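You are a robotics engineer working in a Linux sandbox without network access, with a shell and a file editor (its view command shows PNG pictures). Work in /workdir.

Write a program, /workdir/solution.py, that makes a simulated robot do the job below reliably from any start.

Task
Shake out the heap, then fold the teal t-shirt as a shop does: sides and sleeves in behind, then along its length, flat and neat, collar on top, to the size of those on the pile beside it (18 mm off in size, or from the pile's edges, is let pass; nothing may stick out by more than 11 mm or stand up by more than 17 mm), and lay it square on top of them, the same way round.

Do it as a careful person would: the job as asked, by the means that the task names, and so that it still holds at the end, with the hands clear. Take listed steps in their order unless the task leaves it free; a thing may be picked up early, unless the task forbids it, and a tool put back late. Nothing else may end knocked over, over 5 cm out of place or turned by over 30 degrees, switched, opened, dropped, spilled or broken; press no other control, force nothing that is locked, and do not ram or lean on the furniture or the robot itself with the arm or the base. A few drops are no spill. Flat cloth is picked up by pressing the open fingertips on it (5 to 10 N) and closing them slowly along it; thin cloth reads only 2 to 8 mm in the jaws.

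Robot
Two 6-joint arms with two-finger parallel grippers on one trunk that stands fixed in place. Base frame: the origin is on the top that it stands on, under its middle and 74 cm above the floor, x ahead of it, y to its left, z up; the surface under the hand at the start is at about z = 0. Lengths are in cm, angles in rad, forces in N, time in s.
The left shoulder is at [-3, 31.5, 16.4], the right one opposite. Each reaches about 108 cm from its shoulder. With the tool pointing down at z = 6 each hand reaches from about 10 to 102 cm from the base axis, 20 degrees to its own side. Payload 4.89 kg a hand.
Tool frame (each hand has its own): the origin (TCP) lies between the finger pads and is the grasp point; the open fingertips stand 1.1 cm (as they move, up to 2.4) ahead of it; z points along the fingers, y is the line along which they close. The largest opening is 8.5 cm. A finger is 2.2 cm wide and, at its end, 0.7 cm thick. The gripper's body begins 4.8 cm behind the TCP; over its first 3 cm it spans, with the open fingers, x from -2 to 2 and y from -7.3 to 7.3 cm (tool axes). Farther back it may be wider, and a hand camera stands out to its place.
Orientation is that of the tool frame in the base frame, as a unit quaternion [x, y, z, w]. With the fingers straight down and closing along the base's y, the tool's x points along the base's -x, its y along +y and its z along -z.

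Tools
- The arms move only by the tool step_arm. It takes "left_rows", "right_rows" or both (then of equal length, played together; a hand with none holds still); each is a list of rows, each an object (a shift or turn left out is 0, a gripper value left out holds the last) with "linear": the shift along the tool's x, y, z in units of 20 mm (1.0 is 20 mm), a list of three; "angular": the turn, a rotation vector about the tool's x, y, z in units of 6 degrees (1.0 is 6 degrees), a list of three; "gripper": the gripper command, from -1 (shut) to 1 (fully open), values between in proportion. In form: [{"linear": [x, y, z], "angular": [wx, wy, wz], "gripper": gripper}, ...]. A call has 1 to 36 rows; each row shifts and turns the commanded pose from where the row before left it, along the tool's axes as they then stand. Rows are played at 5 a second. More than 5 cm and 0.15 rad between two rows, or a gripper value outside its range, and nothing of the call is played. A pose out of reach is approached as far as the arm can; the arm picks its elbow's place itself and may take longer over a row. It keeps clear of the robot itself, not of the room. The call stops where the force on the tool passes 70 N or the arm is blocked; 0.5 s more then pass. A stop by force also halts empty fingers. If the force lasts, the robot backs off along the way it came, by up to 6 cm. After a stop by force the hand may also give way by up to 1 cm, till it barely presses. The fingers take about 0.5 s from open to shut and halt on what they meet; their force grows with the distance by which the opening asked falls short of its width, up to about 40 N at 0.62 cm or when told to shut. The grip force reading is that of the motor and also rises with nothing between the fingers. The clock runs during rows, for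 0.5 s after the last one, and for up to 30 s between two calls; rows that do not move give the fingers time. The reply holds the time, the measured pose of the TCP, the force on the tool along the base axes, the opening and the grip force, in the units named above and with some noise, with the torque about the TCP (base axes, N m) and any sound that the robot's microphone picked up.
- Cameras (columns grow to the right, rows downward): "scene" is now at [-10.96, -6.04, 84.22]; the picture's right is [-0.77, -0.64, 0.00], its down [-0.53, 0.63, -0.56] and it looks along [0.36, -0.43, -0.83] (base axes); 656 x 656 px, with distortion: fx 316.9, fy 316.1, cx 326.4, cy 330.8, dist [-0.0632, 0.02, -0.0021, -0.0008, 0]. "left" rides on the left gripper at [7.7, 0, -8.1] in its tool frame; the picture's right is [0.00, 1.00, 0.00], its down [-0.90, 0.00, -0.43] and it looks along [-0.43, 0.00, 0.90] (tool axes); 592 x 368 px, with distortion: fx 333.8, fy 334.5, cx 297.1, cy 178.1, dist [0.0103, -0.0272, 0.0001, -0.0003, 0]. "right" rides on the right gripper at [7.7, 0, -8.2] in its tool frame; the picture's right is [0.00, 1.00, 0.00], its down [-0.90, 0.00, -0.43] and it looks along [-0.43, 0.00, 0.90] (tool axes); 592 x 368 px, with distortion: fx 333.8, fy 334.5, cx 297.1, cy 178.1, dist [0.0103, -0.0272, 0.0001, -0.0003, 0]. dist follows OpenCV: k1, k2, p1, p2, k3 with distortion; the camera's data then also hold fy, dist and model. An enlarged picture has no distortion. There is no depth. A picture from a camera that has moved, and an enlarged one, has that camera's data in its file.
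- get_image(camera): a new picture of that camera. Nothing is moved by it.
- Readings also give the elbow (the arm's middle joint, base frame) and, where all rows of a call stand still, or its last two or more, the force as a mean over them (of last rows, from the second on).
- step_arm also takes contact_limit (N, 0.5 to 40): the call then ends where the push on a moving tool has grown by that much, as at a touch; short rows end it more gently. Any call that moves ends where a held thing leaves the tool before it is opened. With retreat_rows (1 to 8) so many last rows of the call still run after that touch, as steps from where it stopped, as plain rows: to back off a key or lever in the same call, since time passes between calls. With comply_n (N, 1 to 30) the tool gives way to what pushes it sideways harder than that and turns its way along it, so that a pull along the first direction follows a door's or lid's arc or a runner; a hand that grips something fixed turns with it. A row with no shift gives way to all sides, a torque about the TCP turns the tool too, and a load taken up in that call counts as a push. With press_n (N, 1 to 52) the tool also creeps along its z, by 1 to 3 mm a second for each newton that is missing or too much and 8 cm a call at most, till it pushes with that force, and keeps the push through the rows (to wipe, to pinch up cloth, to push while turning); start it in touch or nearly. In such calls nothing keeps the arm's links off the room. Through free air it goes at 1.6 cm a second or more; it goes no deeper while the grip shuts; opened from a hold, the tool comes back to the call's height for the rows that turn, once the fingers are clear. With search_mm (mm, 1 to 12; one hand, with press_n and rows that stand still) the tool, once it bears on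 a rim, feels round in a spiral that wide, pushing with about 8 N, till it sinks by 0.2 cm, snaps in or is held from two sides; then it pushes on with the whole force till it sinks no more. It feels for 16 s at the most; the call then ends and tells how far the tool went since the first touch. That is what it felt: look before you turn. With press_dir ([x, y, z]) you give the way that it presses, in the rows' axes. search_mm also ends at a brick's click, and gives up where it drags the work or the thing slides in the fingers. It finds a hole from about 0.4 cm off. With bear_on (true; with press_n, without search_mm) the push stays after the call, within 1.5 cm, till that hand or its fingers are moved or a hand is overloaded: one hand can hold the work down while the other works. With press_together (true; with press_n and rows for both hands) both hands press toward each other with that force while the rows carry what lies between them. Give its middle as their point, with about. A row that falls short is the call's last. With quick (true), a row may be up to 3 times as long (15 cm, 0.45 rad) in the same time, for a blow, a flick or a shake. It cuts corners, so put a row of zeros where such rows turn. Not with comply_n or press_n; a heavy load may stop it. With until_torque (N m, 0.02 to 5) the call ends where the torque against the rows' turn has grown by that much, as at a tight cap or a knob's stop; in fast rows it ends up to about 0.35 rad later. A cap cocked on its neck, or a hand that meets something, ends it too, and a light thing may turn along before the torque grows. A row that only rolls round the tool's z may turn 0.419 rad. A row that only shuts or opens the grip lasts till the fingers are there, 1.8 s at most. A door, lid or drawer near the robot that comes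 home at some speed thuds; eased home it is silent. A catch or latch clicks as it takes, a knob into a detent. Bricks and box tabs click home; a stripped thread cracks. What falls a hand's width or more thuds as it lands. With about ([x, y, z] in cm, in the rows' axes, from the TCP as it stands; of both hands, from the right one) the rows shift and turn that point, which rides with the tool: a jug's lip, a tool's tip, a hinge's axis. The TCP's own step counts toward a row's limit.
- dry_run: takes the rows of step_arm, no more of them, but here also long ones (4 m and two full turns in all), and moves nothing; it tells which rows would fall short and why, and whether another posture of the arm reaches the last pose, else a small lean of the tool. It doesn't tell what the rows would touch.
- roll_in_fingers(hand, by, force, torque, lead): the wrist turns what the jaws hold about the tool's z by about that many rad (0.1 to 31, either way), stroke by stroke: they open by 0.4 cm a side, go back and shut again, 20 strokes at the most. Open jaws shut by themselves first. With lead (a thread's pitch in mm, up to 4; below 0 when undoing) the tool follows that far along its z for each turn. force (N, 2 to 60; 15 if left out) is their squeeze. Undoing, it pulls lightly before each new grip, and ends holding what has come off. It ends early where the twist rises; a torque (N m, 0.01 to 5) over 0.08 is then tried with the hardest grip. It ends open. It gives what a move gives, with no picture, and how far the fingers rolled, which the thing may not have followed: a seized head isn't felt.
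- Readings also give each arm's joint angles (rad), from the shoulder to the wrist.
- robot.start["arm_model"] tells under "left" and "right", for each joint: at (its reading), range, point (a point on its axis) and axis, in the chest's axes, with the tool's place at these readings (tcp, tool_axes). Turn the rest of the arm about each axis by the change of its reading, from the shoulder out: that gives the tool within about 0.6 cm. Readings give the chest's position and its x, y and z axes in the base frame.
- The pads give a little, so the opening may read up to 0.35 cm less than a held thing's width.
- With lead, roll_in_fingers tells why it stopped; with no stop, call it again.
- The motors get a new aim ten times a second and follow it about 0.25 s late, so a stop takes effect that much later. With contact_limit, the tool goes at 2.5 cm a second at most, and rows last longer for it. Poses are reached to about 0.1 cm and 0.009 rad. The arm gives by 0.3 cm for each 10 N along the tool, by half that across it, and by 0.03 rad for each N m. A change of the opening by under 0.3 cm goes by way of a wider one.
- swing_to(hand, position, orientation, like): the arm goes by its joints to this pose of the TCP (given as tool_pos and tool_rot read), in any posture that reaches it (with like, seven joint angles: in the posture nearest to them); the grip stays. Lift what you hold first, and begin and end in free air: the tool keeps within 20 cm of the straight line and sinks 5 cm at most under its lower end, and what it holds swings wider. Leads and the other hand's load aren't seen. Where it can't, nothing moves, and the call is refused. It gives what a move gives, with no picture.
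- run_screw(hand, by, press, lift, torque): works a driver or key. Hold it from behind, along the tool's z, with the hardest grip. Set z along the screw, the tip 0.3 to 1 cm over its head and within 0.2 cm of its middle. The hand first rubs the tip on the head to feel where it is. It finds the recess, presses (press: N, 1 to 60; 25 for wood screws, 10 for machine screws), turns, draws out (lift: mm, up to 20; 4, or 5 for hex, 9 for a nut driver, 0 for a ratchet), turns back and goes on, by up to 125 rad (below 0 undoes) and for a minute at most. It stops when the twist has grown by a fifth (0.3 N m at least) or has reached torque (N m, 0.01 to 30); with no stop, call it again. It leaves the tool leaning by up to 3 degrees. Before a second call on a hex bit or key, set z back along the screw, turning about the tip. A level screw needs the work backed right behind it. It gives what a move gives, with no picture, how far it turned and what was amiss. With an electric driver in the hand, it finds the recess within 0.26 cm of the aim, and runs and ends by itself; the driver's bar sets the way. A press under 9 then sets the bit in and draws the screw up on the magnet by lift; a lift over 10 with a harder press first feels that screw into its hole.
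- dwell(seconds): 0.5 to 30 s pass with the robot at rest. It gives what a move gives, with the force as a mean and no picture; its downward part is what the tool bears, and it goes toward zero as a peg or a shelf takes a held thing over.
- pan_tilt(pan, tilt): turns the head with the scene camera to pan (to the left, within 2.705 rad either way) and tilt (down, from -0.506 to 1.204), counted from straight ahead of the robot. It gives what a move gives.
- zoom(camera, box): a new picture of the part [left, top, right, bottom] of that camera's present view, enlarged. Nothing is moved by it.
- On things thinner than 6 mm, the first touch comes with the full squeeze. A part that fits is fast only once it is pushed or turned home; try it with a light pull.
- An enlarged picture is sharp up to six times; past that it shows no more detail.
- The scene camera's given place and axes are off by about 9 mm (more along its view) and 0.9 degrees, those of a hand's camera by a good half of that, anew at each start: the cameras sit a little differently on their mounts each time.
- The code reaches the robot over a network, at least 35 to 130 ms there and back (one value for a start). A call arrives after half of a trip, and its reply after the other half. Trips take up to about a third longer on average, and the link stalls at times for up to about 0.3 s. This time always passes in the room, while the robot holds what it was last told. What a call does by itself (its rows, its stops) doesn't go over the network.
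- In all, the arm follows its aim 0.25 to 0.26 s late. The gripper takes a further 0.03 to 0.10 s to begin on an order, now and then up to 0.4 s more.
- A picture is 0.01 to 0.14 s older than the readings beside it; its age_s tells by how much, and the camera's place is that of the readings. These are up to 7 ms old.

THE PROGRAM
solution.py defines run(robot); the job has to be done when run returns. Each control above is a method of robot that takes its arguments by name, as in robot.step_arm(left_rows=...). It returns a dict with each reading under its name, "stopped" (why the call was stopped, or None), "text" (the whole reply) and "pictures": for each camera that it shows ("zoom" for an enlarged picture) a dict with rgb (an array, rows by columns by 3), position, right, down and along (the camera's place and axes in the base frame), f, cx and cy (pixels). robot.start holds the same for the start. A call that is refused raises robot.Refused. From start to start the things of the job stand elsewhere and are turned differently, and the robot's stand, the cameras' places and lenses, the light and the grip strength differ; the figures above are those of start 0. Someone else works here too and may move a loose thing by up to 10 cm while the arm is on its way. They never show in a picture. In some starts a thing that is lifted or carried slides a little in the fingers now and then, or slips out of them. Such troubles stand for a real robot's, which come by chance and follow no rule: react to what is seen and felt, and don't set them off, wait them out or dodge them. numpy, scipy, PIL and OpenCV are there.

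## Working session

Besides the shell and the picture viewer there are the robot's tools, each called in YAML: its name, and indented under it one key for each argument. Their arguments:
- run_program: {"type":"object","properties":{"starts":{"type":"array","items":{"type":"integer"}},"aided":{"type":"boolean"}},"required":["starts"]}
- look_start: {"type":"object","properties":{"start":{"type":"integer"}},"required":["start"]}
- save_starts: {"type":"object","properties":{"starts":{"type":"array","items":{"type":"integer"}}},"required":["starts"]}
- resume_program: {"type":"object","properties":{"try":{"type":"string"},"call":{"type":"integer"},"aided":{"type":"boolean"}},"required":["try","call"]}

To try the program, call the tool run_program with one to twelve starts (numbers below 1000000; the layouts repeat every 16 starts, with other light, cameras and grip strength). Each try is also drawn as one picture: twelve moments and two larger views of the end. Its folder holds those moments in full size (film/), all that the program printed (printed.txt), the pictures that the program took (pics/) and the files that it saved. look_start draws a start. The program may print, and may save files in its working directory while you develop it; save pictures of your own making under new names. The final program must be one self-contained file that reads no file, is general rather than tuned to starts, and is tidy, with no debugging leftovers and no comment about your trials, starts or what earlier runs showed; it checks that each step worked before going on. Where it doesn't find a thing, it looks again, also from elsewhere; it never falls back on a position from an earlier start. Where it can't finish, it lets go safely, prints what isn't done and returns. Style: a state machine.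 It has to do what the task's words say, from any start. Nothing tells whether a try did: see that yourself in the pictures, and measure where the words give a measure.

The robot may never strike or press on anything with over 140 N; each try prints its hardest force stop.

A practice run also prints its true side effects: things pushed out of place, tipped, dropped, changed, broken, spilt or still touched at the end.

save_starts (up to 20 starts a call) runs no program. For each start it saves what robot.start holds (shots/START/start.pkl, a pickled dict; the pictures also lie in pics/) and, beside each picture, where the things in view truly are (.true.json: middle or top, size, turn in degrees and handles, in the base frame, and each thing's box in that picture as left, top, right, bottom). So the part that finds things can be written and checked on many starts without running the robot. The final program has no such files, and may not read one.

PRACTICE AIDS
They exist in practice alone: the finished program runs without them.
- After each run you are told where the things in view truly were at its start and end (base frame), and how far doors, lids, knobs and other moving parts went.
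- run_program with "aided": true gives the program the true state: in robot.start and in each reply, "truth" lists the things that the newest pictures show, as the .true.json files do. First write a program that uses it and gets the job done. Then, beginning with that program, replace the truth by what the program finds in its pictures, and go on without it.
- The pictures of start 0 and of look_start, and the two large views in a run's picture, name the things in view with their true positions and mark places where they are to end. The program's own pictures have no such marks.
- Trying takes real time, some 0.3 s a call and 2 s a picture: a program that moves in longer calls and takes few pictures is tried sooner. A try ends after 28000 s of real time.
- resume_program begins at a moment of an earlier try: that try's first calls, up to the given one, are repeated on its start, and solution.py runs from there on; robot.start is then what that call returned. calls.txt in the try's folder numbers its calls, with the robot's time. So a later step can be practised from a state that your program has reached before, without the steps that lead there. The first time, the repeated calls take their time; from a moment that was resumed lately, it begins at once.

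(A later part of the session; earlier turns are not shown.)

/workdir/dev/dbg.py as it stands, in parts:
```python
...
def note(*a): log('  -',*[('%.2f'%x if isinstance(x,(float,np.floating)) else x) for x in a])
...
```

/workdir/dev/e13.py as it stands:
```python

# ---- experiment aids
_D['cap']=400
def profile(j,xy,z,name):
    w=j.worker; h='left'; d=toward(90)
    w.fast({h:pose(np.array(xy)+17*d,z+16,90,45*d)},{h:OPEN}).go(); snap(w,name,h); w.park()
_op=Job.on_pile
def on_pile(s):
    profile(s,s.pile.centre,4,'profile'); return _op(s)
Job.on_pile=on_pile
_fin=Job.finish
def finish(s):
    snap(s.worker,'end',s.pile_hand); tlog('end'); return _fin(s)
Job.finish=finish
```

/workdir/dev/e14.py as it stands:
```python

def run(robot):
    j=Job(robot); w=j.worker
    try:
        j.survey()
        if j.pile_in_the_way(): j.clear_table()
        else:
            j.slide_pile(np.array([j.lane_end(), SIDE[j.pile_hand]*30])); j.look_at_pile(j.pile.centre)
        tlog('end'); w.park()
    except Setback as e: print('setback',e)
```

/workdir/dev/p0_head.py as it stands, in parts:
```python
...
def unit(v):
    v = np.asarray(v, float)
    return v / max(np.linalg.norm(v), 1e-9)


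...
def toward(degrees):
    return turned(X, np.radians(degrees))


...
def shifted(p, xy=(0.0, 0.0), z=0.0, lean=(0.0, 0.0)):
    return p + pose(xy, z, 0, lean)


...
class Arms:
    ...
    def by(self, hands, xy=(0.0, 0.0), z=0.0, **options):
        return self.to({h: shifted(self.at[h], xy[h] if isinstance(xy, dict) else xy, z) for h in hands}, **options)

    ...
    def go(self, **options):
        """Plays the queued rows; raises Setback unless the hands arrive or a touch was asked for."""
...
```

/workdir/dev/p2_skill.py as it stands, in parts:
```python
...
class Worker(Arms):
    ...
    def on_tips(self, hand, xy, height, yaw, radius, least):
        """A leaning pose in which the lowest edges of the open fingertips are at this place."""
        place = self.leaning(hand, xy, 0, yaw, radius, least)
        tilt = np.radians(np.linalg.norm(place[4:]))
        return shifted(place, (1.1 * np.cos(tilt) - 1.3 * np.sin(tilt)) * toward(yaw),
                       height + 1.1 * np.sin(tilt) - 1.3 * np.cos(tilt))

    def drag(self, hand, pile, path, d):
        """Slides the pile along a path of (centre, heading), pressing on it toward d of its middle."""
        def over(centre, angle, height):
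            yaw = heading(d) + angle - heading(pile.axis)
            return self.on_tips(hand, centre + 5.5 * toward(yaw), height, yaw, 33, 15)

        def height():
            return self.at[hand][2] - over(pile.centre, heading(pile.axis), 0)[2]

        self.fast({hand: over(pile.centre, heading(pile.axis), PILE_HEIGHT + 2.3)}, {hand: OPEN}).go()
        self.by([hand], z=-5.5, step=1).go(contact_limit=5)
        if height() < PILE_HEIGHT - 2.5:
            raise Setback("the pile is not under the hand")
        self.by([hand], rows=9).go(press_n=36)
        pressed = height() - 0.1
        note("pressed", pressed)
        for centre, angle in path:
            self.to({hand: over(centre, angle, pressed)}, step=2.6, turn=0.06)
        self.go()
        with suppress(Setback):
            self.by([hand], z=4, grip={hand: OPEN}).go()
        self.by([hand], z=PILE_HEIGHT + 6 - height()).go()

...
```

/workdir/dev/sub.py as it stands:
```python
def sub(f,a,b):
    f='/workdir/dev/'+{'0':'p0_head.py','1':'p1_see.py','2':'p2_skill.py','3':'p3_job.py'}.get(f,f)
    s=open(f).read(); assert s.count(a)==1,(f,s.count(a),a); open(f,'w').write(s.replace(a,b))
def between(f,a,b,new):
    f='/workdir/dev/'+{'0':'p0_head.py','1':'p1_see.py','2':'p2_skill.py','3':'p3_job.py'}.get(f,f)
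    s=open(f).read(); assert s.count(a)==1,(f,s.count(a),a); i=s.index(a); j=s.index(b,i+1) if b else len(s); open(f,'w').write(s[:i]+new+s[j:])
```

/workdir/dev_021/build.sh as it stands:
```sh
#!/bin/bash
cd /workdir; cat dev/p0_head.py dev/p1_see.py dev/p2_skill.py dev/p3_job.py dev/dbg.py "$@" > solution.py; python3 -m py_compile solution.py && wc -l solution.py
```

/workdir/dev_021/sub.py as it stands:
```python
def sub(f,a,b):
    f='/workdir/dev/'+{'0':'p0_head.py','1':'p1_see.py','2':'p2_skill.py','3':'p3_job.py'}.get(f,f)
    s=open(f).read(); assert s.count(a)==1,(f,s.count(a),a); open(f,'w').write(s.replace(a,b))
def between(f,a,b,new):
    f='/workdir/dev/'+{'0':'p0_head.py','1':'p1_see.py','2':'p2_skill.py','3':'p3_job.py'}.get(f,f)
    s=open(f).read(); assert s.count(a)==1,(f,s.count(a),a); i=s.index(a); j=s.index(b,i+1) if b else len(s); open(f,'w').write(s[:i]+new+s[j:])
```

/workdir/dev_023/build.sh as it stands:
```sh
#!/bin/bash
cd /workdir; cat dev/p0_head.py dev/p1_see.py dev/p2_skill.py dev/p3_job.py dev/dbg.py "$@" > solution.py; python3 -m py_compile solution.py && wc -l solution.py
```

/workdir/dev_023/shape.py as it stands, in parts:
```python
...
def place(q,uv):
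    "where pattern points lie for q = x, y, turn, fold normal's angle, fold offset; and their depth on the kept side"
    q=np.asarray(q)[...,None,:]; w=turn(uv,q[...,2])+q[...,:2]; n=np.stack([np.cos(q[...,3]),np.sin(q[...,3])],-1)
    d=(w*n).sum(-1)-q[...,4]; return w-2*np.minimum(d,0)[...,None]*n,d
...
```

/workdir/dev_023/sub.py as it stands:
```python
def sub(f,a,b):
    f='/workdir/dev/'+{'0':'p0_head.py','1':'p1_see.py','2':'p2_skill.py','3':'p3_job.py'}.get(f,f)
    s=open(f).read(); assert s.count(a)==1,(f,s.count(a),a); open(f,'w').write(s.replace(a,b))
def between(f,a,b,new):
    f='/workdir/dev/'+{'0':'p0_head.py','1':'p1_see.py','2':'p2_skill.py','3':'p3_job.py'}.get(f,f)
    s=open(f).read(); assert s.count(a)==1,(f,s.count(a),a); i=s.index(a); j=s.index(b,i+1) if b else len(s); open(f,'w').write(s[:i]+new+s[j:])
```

```bash
cd /workdir && for s in 91 74 122 53 48; do echo == $s; grep -v '^   pic' runs/028_start$s/log.txt | cut -c1-150 | grep -i 'drag\|pressed\|  T end f' | tail -n +2 | head -18; done
```

```text
== 91
#11 drag<slide_pile t 11.8 r12 | 5.5 -16.3 3.6 F -0.7 -0.3 -0.6 o8.5 g0
#12 drag<slide_pile t 14.2 r15 | 5.2 -16.6 2.9 F 8.0 9.2 37.1 o8.58 g2
  - pressed 2.51
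#13 drag<slide_pile t 19.9 r37 | 45.6 -34.8 2.4 F -1.9 9.7 22.8 o8.69 g3
#14 drag<slide_pile t 21.0 r39 | 45.5 -35.2 4.4 F 0.9 0.6 0.3 o8.53 g0
#15 drag<slide_pile t 22.0 r40 | 45.5 -35.3 9.3 F 0.9 -0.5 0.1 o8.53 g0
  T end folded orang [40.5,-37.9,3.1] [21.5,24.4,2.1] -91.0 0 [2.1,4.1]
  T end folded grey  [41.4,-38.8,1.0] [21.5,24.4,2.1] -94.0 0 [-0.2,2.2]
== 74
#13 drag<slide_pile t 11.3 r14 | 2.5 -18.6 4.0 F 0.6 -0.6 -0.4 o8.51 g0
#14 drag<slide_pile t 13.7 r16 | 2.0 -19.1 3.2 F 11.4 13.7 32.2 o8.6 g3
  - pressed 2.74
#15 drag<slide_pile t 19.5 r29 | 45.0 -32.6 2.4 F -1.3 8.4 18.1 o8.64 g6
#16 drag<slide_pile t 20.5 r31 | 44.9 -33.0 4.5 F -0.3 -0.3 0.5 o8.5 g0
#17 drag<slide_pile t 21.5 r32 | 45.1 -32.8 9.7 F 0.0 -0.2 -0.1 o8.5 g0
  T end folded orang [40.5,-34.9,3.1] [21.5,24.4,2.1] -91.0 0 [2.1,4.1]
  T end folded grey  [41.2,-36.0,1.0] [21.5,24.4,2.1] -93.0 0 [-0.2,2.2]
== 122
#11 drag<slide_pile t 11.2 r14 | 1.1 -18.4 4.0 F 0.3 -0.5 0.2 o8.53 g0
#12 drag<slide_pile t 13.6 r16 | 0.4 -19.0 3.2 F 12.0 9.8 36.0 o8.68 g4
  - pressed 2.67
#13 drag<slide_pile t 18.9 r26 | 44.2 -32.1 2.4 F -4.0 8.7 18.4 o8.68 g3
#14 drag<slide_pile t 19.9 r28 | 44.2 -32.6 3.9 F 0.0 0.2 0.2 o8.54 g0
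#15 drag<slide_pile t 21.0 r29 | 44.2 -32.7 9.5 F 0.0 0.3 -0.4 o8.54 g0
  T end folded orang [41.1,-34.7,3.1] [21.5,24.4,2.1] -91.0 0 [2.1,4.1]
  T end folded grey  [41.7,-35.8,1.0] [21.5,24.4,2.1] -94.0 0 [-0.2,2.2]
== 53
#13 drag<slide_pile t 11.0 r14 | 25.9 -60.8 3.2 F 0.1 0.0 0.5 o8.53 g0
#14 drag<slide_pile t 13.4 r17 | 25.7 -61.0 2.5 F 8.5 6.3 36.8 o8.61 g2
  - pressed 2.16
#15 drag<slide_pile t 14.4 r18 | 26.6 -61.4 2.6 F -1.2 0.3 10.7 o8.62 g2
== 48
#13 drag<slide_pile t 11.4 r15 | 27.6 -65.6 3.1 F 0.0 0.3 0.2 o8.53 g0
#14 drag<slide_pile t 13.7 r17 | 27.4 -65.6 2.4 F 6.6 6.1 34.0 o8.6 g2
  - pressed 2.28
#15 drag<slide_pile t 18.3 r39 | 44.5 -30.3 2.3 F -1.0 -16.7 38.1 o8.66 g4
#16 drag<slide_pile t 19.4 r47 | 44.0 -29.9 4.5 F 0.1 0.0 0.2 o8.51 g0
#17 drag<slide_pile t 20.6 r50 | 44.0 -30.0 9.4 F -0.2 0.1 0.1 o8.51 g0
  T end folded orang [37.3,-30.1,3.1] [21.5,24.4,2.1] -92.0 0 [2.1,4.1]
  T end folded grey  [38.2,-31.2,1.0] [21.5,24.4,2.1] -95.0 0 [-0.2,2.2]
```

```bash
cd /workdir && python3 - <<'E'
import sys; sys.path.insert(0,'dev')
from sub import *
sub('2','''            return self.on_tips(hand, centre + 5.5 * toward(yaw), height, yaw, 33, 15)
''','''            place = self.on_tips(hand, centre + 5.5 * toward(yaw), height, yaw, 33, 15)
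            return shifted(place, z=0.014 * np.linalg.norm(place[4:]))  # a leaning arm gives less
''')
sub('2','go(press_n=36)','go(press_n=31)')
sub('2','''        pressed = height() - 0.1
        note("pressed", pressed)
''','''        pressed = height() - 0.05
        for step in (0.2, 0.4, 0.8, 1.3):
            self.by([hand], step * unit(path[0][0] - pile.centre))
''')
sub('2','step=2.6, turn=0.06)\n        self.go()','step=2.2, turn=0.06)\n        self.go()')
E
dev/build.sh dev/e14.py
```

```text
1569 solution.py
```

run_program:
  starts: [58,122,75,91,53,69,85,49,50,55,60,63]
  aided: true

```text
start 58: the program ran to its end; ended at 25 s after 20 calls; force stops 0; side effects: tee pile was pushed out of place; picture: runs/029_start58/film.png
truly, at the start (base frame, cm): teal t-shirt middle [26.3, 2.7, 3.5]
truly, at the end (base frame, cm): teal t-shirt middle [26.3, 2.7, 3.5]; folded orange t-shirt middle [40.8, -37.0, 3.1], turned -91.0 degrees
  table ends at x 62.4 and y -51.5
  pile: 21.3 x 24.1 at (-1.6, -22.3) heading 4, bulge 0.4
  pile: 21.0 x 23.8 at (40.3, -37.6) heading -0, bulge 0.4

start 122: the program ran to its end; ended at 24 s after 18 calls; force stops 0; side effects: tee pile was pushed out of place; picture: runs/029_start122/film.png
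truly, at the start (base frame, cm): teal t-shirt middle [26.3, 2.7, 3.5]
truly, at the end (base frame, cm): teal t-shirt middle [26.3, 2.7, 3.5]; folded orange t-shirt middle [41.3, -35.2, 3.1], turned -90.0 degrees
  table ends at x 61.9 and y -50.0
  pile: 21.5 x 24.5 at (-3.0, -22.6) heading 4, bulge 0.4
  pile: 21.0 x 23.9 at (39.9, -35.2) heading 0, bulge 0.3

start 75: the program ran to its end; ended at 24 s after 18 calls; force stops 0; side effects: tee pile was pushed out of place; picture: runs/029_start75/film.png
truly, at the start (base frame, cm): teal t-shirt middle [26.0, -0.3, 3.5]
truly, at the end (base frame, cm): teal t-shirt middle [26.9, -0.2, 3.4]
  table ends at x 62.8 and y -51.5
  pile: 22.2 x 25.4 at (0.9, -20.3) heading 13, bulge 0.3
  pile: 22.1 x 25.2 at (40.4, -37.6) heading -0, bulge 0.4

start 91: the program ran to its end; ended at 26 s after 18 calls; force stops 0; side effects: tee pile was pushed out of place; picture: runs/029_start91/film.png
truly, at the start (base frame, cm): teal t-shirt middle [26.0, -0.3, 3.5]
truly, at the end (base frame, cm): teal t-shirt middle [26.9, -0.2, 3.4]
  table ends at x 62.4 and y -51.8
  pile: 21.7 x 24.8 at (1.2, -20.7) heading 14, bulge 0.3
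  pile: 21.7 x 24.7 at (40.5, -37.9) heading 0, bulge 0.3

start 53: the program ran to its end; ended at 25 s after 20 calls; force stops 0; side effects: tee pile was pushed out of place; picture: runs/029_start53/film.png
truly, at the start (base frame, cm): teal t-shirt middle [32.1, -26.9, 3.5]
truly, at the end (base frame, cm): teal t-shirt middle [31.1, -13.5, 3.5]; folded orange t-shirt middle [37.5, -29.5, 3.1], turned -91.0 degrees
  table ends at x 68.4 and y -82.5
  pile: 22.3 x 24.6 at (19.9, -60.6) heading 4, bulge 1.0
  pile: 21.7 x 24.6 at (37.8, -30.3) heading 0, bulge 0.4

start 69: the program ran to its end; ended at 26 s after 20 calls; force stops 0; side effects: tee pile was pushed out of place; picture: runs/029_start69/film.png
truly, at the start (base frame, cm): teal t-shirt middle [32.1, -26.9, 3.5]
truly, at the end (base frame, cm): teal t-shirt middle [31.1, -14.2, 3.5]; folded orange t-shirt middle [38.3, -30.0, 3.1], turned -91.0 degrees
  table ends at x 67.8 and y -80.5
  pile: 21.3 x 23.8 at (19.2, -60.4) heading 6, bulge 0.3
  pile: 20.9 x 23.9 at (38.0, -30.3) heading 0, bulge 0.3

start 85: the program ran to its end; ended at 25 s after 20 calls; force stops 0; side effects: tee pile was pushed out of place; picture: runs/029_start85/film.png
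truly, at the start (base frame, cm): teal t-shirt middle [32.1, -26.9, 3.5]
truly, at the end (base frame, cm): teal t-shirt middle [30.9, -14.0, 3.5]; folded orange t-shirt middle [38.5, -29.8, 3.1], turned -89.0 degrees
  table ends at x 67.2 and y -80.8
  pile: 21.8 x 24.3 at (19.0, -60.6) heading 6, bulge 0.3
  pile: 21.5 x 24.5 at (38.1, -30.4) heading 1, bulge 0.3

start 49: the program ran to its end; ended at 24 s after 20 calls; force stops 0; side effects: tee pile was pushed out of place; picture: runs/029_start49/film.png
truly, at the start (base frame, cm): teal t-shirt middle [31.0, -33.6, 3.5]; folded orange t-shirt middle [19.2, -62.9, 3.1], turned -81.0 degrees
truly, at the end (base frame, cm): teal t-shirt middle [30.2, -15.4, 3.5]; folded orange t-shirt middle [39.2, -30.6, 3.1], turned -89.0 degrees
  table ends at x 67.4 and y -84.2
  pile: 21.6 x 24.0 at (18.3, -63.2) heading 8, bulge 0.3
  pile: 21.1 x 24.2 at (38.4, -30.6) heading 1, bulge 0.2

start 50: the program ran to its end; ended at 26 s after 20 calls; force stops 0; side effects: tee pile was pushed out of place; picture: runs/029_start50/film.png
truly, at the start (base frame, cm): teal t-shirt middle [36.0, -33.5, 3.5]
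truly, at the end (base frame, cm): teal t-shirt middle [35.4, -13.4, 3.5]; folded orange t-shirt middle [38.8, -29.4, 3.1], turned -91.0 degrees
  table ends at x 72.6 and y -84.8
  pile: 21.4 x 23.9 at (17.4, -66.9) heading 14, bulge 0.2
  pile: 21.0 x 24.0 at (38.2, -30.2) heading 0, bulge 0.4

start 55: the program ran to its end; ended at 25 s after 20 calls; force stops 0; side effects: tee pile was pushed out of place; picture: runs/029_start55/film.png
truly, at the start (base frame, cm): teal t-shirt middle [38.6, -37.8, 3.5]; folded orange t-shirt middle [15.5, -68.5, 3.1], turned -74.0 degrees; folded grey t-shirt middle [16.8, -68.3, 1.0], turned -77.0 degrees
truly, at the end (base frame, cm): teal t-shirt middle [38.0, -14.1, 3.5]; folded orange t-shirt middle [37.7, -30.2, 3.1], turned -91.0 degrees
  table ends at x 72.9 and y -91.0
  pile: 21.1 x 23.6 at (15.8, -68.7) heading 17, bulge 0.3
  pile: 20.7 x 23.7 at (37.8, -30.2) heading -1, bulge 0.3

start 60: the program ran to its end; ended at 30 s after 23 calls; force stops 0; side effects: tee pile was pushed out of place; picture: runs/029_start60/film.png
truly, at the start (base frame, cm): teal t-shirt middle [37.2, -46.7, 3.5]
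truly, at the end (base frame, cm): teal t-shirt middle [37.4, -13.5, 3.5]; folded orange t-shirt middle [39.1, -29.8, 3.1], turned -91.0 degrees; folded grey t-shirt middle [40.0, -30.8, 1.0], turned -94.0 degrees
  table ends at x 72.5 and y -97.2
  pile: 21.4 x 24.2 at (10.2, -76.3) heading -3, bulge 0.3
  pile: 21.1 x 24.2 at (37.9, -30.3) heading -0, bulge 0.3

start 63: the program ran to its end; ended at 27 s after 20 calls; force stops 0; side effects: tee pile was pushed out of place; picture: runs/029_start63/film.png
truly, at the start (base frame, cm): teal t-shirt middle [27.3, -37.7, 3.5]; folded orange t-shirt middle [18.5, -72.3, 3.1], turned -89.0 degrees
truly, at the end (base frame, cm): teal t-shirt middle [23.9, -16.8, 3.4]; folded orange t-shirt middle [37.9, -29.6, 3.1], turned -92.0 degrees
  table ends at x 72.8 and y -91.2
  pile: 21.4 x 24.1 at (18.7, -73.2) heading 2, bulge 0.3
  pile: 21.2 x 24.1 at (37.9, -30.3) heading -1, bulge 0.3
```

```bash
cd /workdir && for d in runs/029_start*; do echo == $d; grep -v '^   pic' $d/log.txt | cut -c1-110 | grep -i 'drag\|  T end f' | tail -n +3 | sed '3,4d' | head -18; done
```

```text
== runs/029_start122
#12 drag<slide_pile t 12.2 r18 | 0.4 -18.9 3.3 F 9.7 11.1 29.6 o8.59 g2
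#13 drag<slide_pile t 19.2 r29 | 44.3 -32.5 2.4 F -4.8 8.9 23.8 o8.7 g4
  T end folded orang [41.3,-35.2,3.1] [21.5,24.4,2.1] -90.0 0 [2.1,4.1]
  T end folded grey  [42.2,-36.0,1.0] [21.5,24.4,2.1] -93.0 0 [-0.2,2.2]
== runs/029_start49
#14 drag<slide_pile t 13.8 r21 | 24.2 -63.4 2.5 F 9.4 2.9 29.0 o8.63 g2
#15 drag<slide_pile t 20.0 r50 | 44.4 -31.3 2.3 F 0.4 -12.8 29.9 o8.64 g4
  T end folded orang [39.2,-30.6,3.1] [21.5,24.4,2.1] -89.0 0 [2.1,4.1]
  T end folded grey  [40.2,-31.3,1.0] [21.5,24.4,2.1] -92.0 0 [-0.2,2.2]
== runs/029_start50
#14 drag<slide_pile t 15.3 r20 | 23.5 -67.3 2.4 F 6.8 3.5 28.5 o8.61 g2
#15 drag<slide_pile t 21.9 r50 | 44.3 -31.9 2.3 F -0.9 -11.2 26.9 o8.7 g3
  T end folded orang [38.8,-29.4,3.1] [21.5,24.4,2.1] -91.0 0 [2.1,4.1]
  T end folded grey  [39.7,-30.4,1.0] [21.5,24.4,2.1] -94.0 0 [-0.2,2.2]
== runs/029_start53
#14 drag<slide_pile t 14.1 r18 | 25.9 -60.7 2.5 F 8.0 4.0 29.0 o8.53 g2
#15 drag<slide_pile t 20.3 r40 | 44.5 -30.9 2.3 F -2.2 -14.4 32.3 o8.64 g1
  T end folded orang [37.5,-29.5,3.1] [21.5,24.4,2.1] -91.0 0 [2.1,4.1]
  T end folded grey  [38.2,-30.3,1.0] [21.5,24.4,2.1] -93.0 0 [-0.2,2.2]
== runs/029_start55
#14 drag<slide_pile t 13.7 r19 | 21.9 -68.7 2.4 F 7.9 3.7 28.7 o8.62 g1
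#15 drag<slide_pile t 20.5 r47 | 44.2 -32.1 2.3 F -2.1 -13.8 25.8 o8.69 g3
  T end folded orang [37.7,-30.2,3.1] [21.5,24.4,2.1] -91.0 0 [2.1,4.1]
  T end folded grey  [38.6,-31.1,1.0] [21.5,24.4,2.1] -94.0 0 [-0.2,2.2]
== runs/029_start58
#14 drag<slide_pile t 13.5 r20 | 1.8 -18.3 3.2 F 9.0 8.2 28.3 o8.55 g2
#15 drag<slide_pile t 20.5 r27 | 45.1 -33.8 2.4 F -4.1 8.7 23.9 o8.67 g3
  T end folded orang [40.8,-37.0,3.1] [21.5,24.4,2.1] -91.0 0 [2.1,4.1]
  T end folded grey  [41.8,-37.9,1.0] [21.5,24.4,2.1] -93.0 0 [-0.2,2.2]
== runs/029_start60
#16 drag<slide_pile t 15.5 r20 | 16.5 -76.3 2.4 F 6.5 3.7 31.2 o8.55 g1
#17 drag<slide_pile t 23.4 r58 | 44.3 -34.1 2.4 F -1.1 -11.6 28.1 o8.68 g2
#20 drag<slide_pile t 26.5 r83 | 44.4 -29.4 9.4 F 0.9 1.1 0.4 o8.53 g0
  T end folded orang [39.1,-29.8,3.1] [21.5,24.4,2.1] -91.0 0 [2.1,4.1]
  T end folded grey  [40.0,-30.8,1.0] [21.5,24.4,2.1] -94.0 0 [-0.2,2.2]
== runs/029_start63
#14 drag<slide_pile t 15.7 r63 | 24.8 -73.2 2.4 F 6.7 6.0 29.6 o8.6 g1
#15 drag<slide_pile t 22.8 r94 | 44.5 -30.6 2.4 F -0.2 -12.7 28.1 o8.63 g2
  T end folded orang [37.9,-29.6,3.1] [21.5,24.4,2.1] -92.0 0 [2.1,4.1]
  T end folded grey  [38.8,-30.6,1.0] [21.5,24.4,2.1] -95.0 0 [-0.2,2.2]
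== runs/029_start69
#14 drag<slide_pile t 14.4 r18 | 25.1 -60.6 2.6 F 6.8 5.2 30.0 o8.57 g2
#15 drag<slide_pile t 20.4 r39 | 44.3 -31.1 2.3 F 0.6 -10.6 27.3 o8.66 g2
  T end folded orang [38.3,-30.0,3.1] [21.5,24.4,2.1] -91.0 0 [2.1,4.1]
  T end folded grey  [39.1,-30.9,1.0] [21.5,24.4,2.1] -93.0 0 [-0.2,2.2]
== runs/029_start75
#12 drag<slide_pile t 12.3 r16 | 4.8 -16.2 2.9 F 9.0 7.4 29.0 o8.58 g3
#13 drag<slide_pile t 19.3 r47 | 45.7 -34.5 2.4 F -1.9 7.6 18.0 o8.68 g4
  T end folded orang [41.0,-38.0,3.1] [21.5,24.4,2.1] -90.0 0 [2.1,4.1]
  T end folded grey  [42.0,-38.8,1.0] [21.5,24.4,2.1] -93.0 0 [-0.2,2.2]
== runs/029_start85
#14 drag<slide_pile t 13.9 r18 | 24.8 -60.7 2.6 F 10.9 5.2 28.7 o8.6 g2
#15 drag<slide_pile t 20.2 r40 | 44.3 -30.9 2.3 F -0.5 -13.4 30.5 o8.68 g3
  T end folded orang [38.5,-29.8,3.1] [21.5,24.4,2.1] -89.0 0 [2.1,4.1]
  T end folded grey  [39.5,-30.6,1.0] [21.5,24.4,2.1] -92.0 0 [-0.2,2.2]
== runs/029_start91
#12 drag<slide_pile t 13.2 r16 | 5.3 -16.7 3.0 F 8.8 7.5 28.9 o8.57 g2
#13 drag<slide_pile t 20.1 r45 | 45.7 -35.0 2.4 F -4.3 9.1 20.8 o8.67 g4
  T end folded orang [40.5,-37.7,3.1] [21.5,24.4,2.1] -91.0 0 [2.1,4.1]
  T end folded grey  [41.4,-38.6,1.0] [21.5,24.4,2.1] -93.0 0 [-0.2,2.2]
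```

```bash
cd /workdir && dev/build.sh dev/e13.py && python3 dev/m9.py a 2>&1 | grep 'XX\|setback\|one\|Error' | head
```

```text
1573 solution.py
>> Done: the folded shirt lies square on the pile.
```

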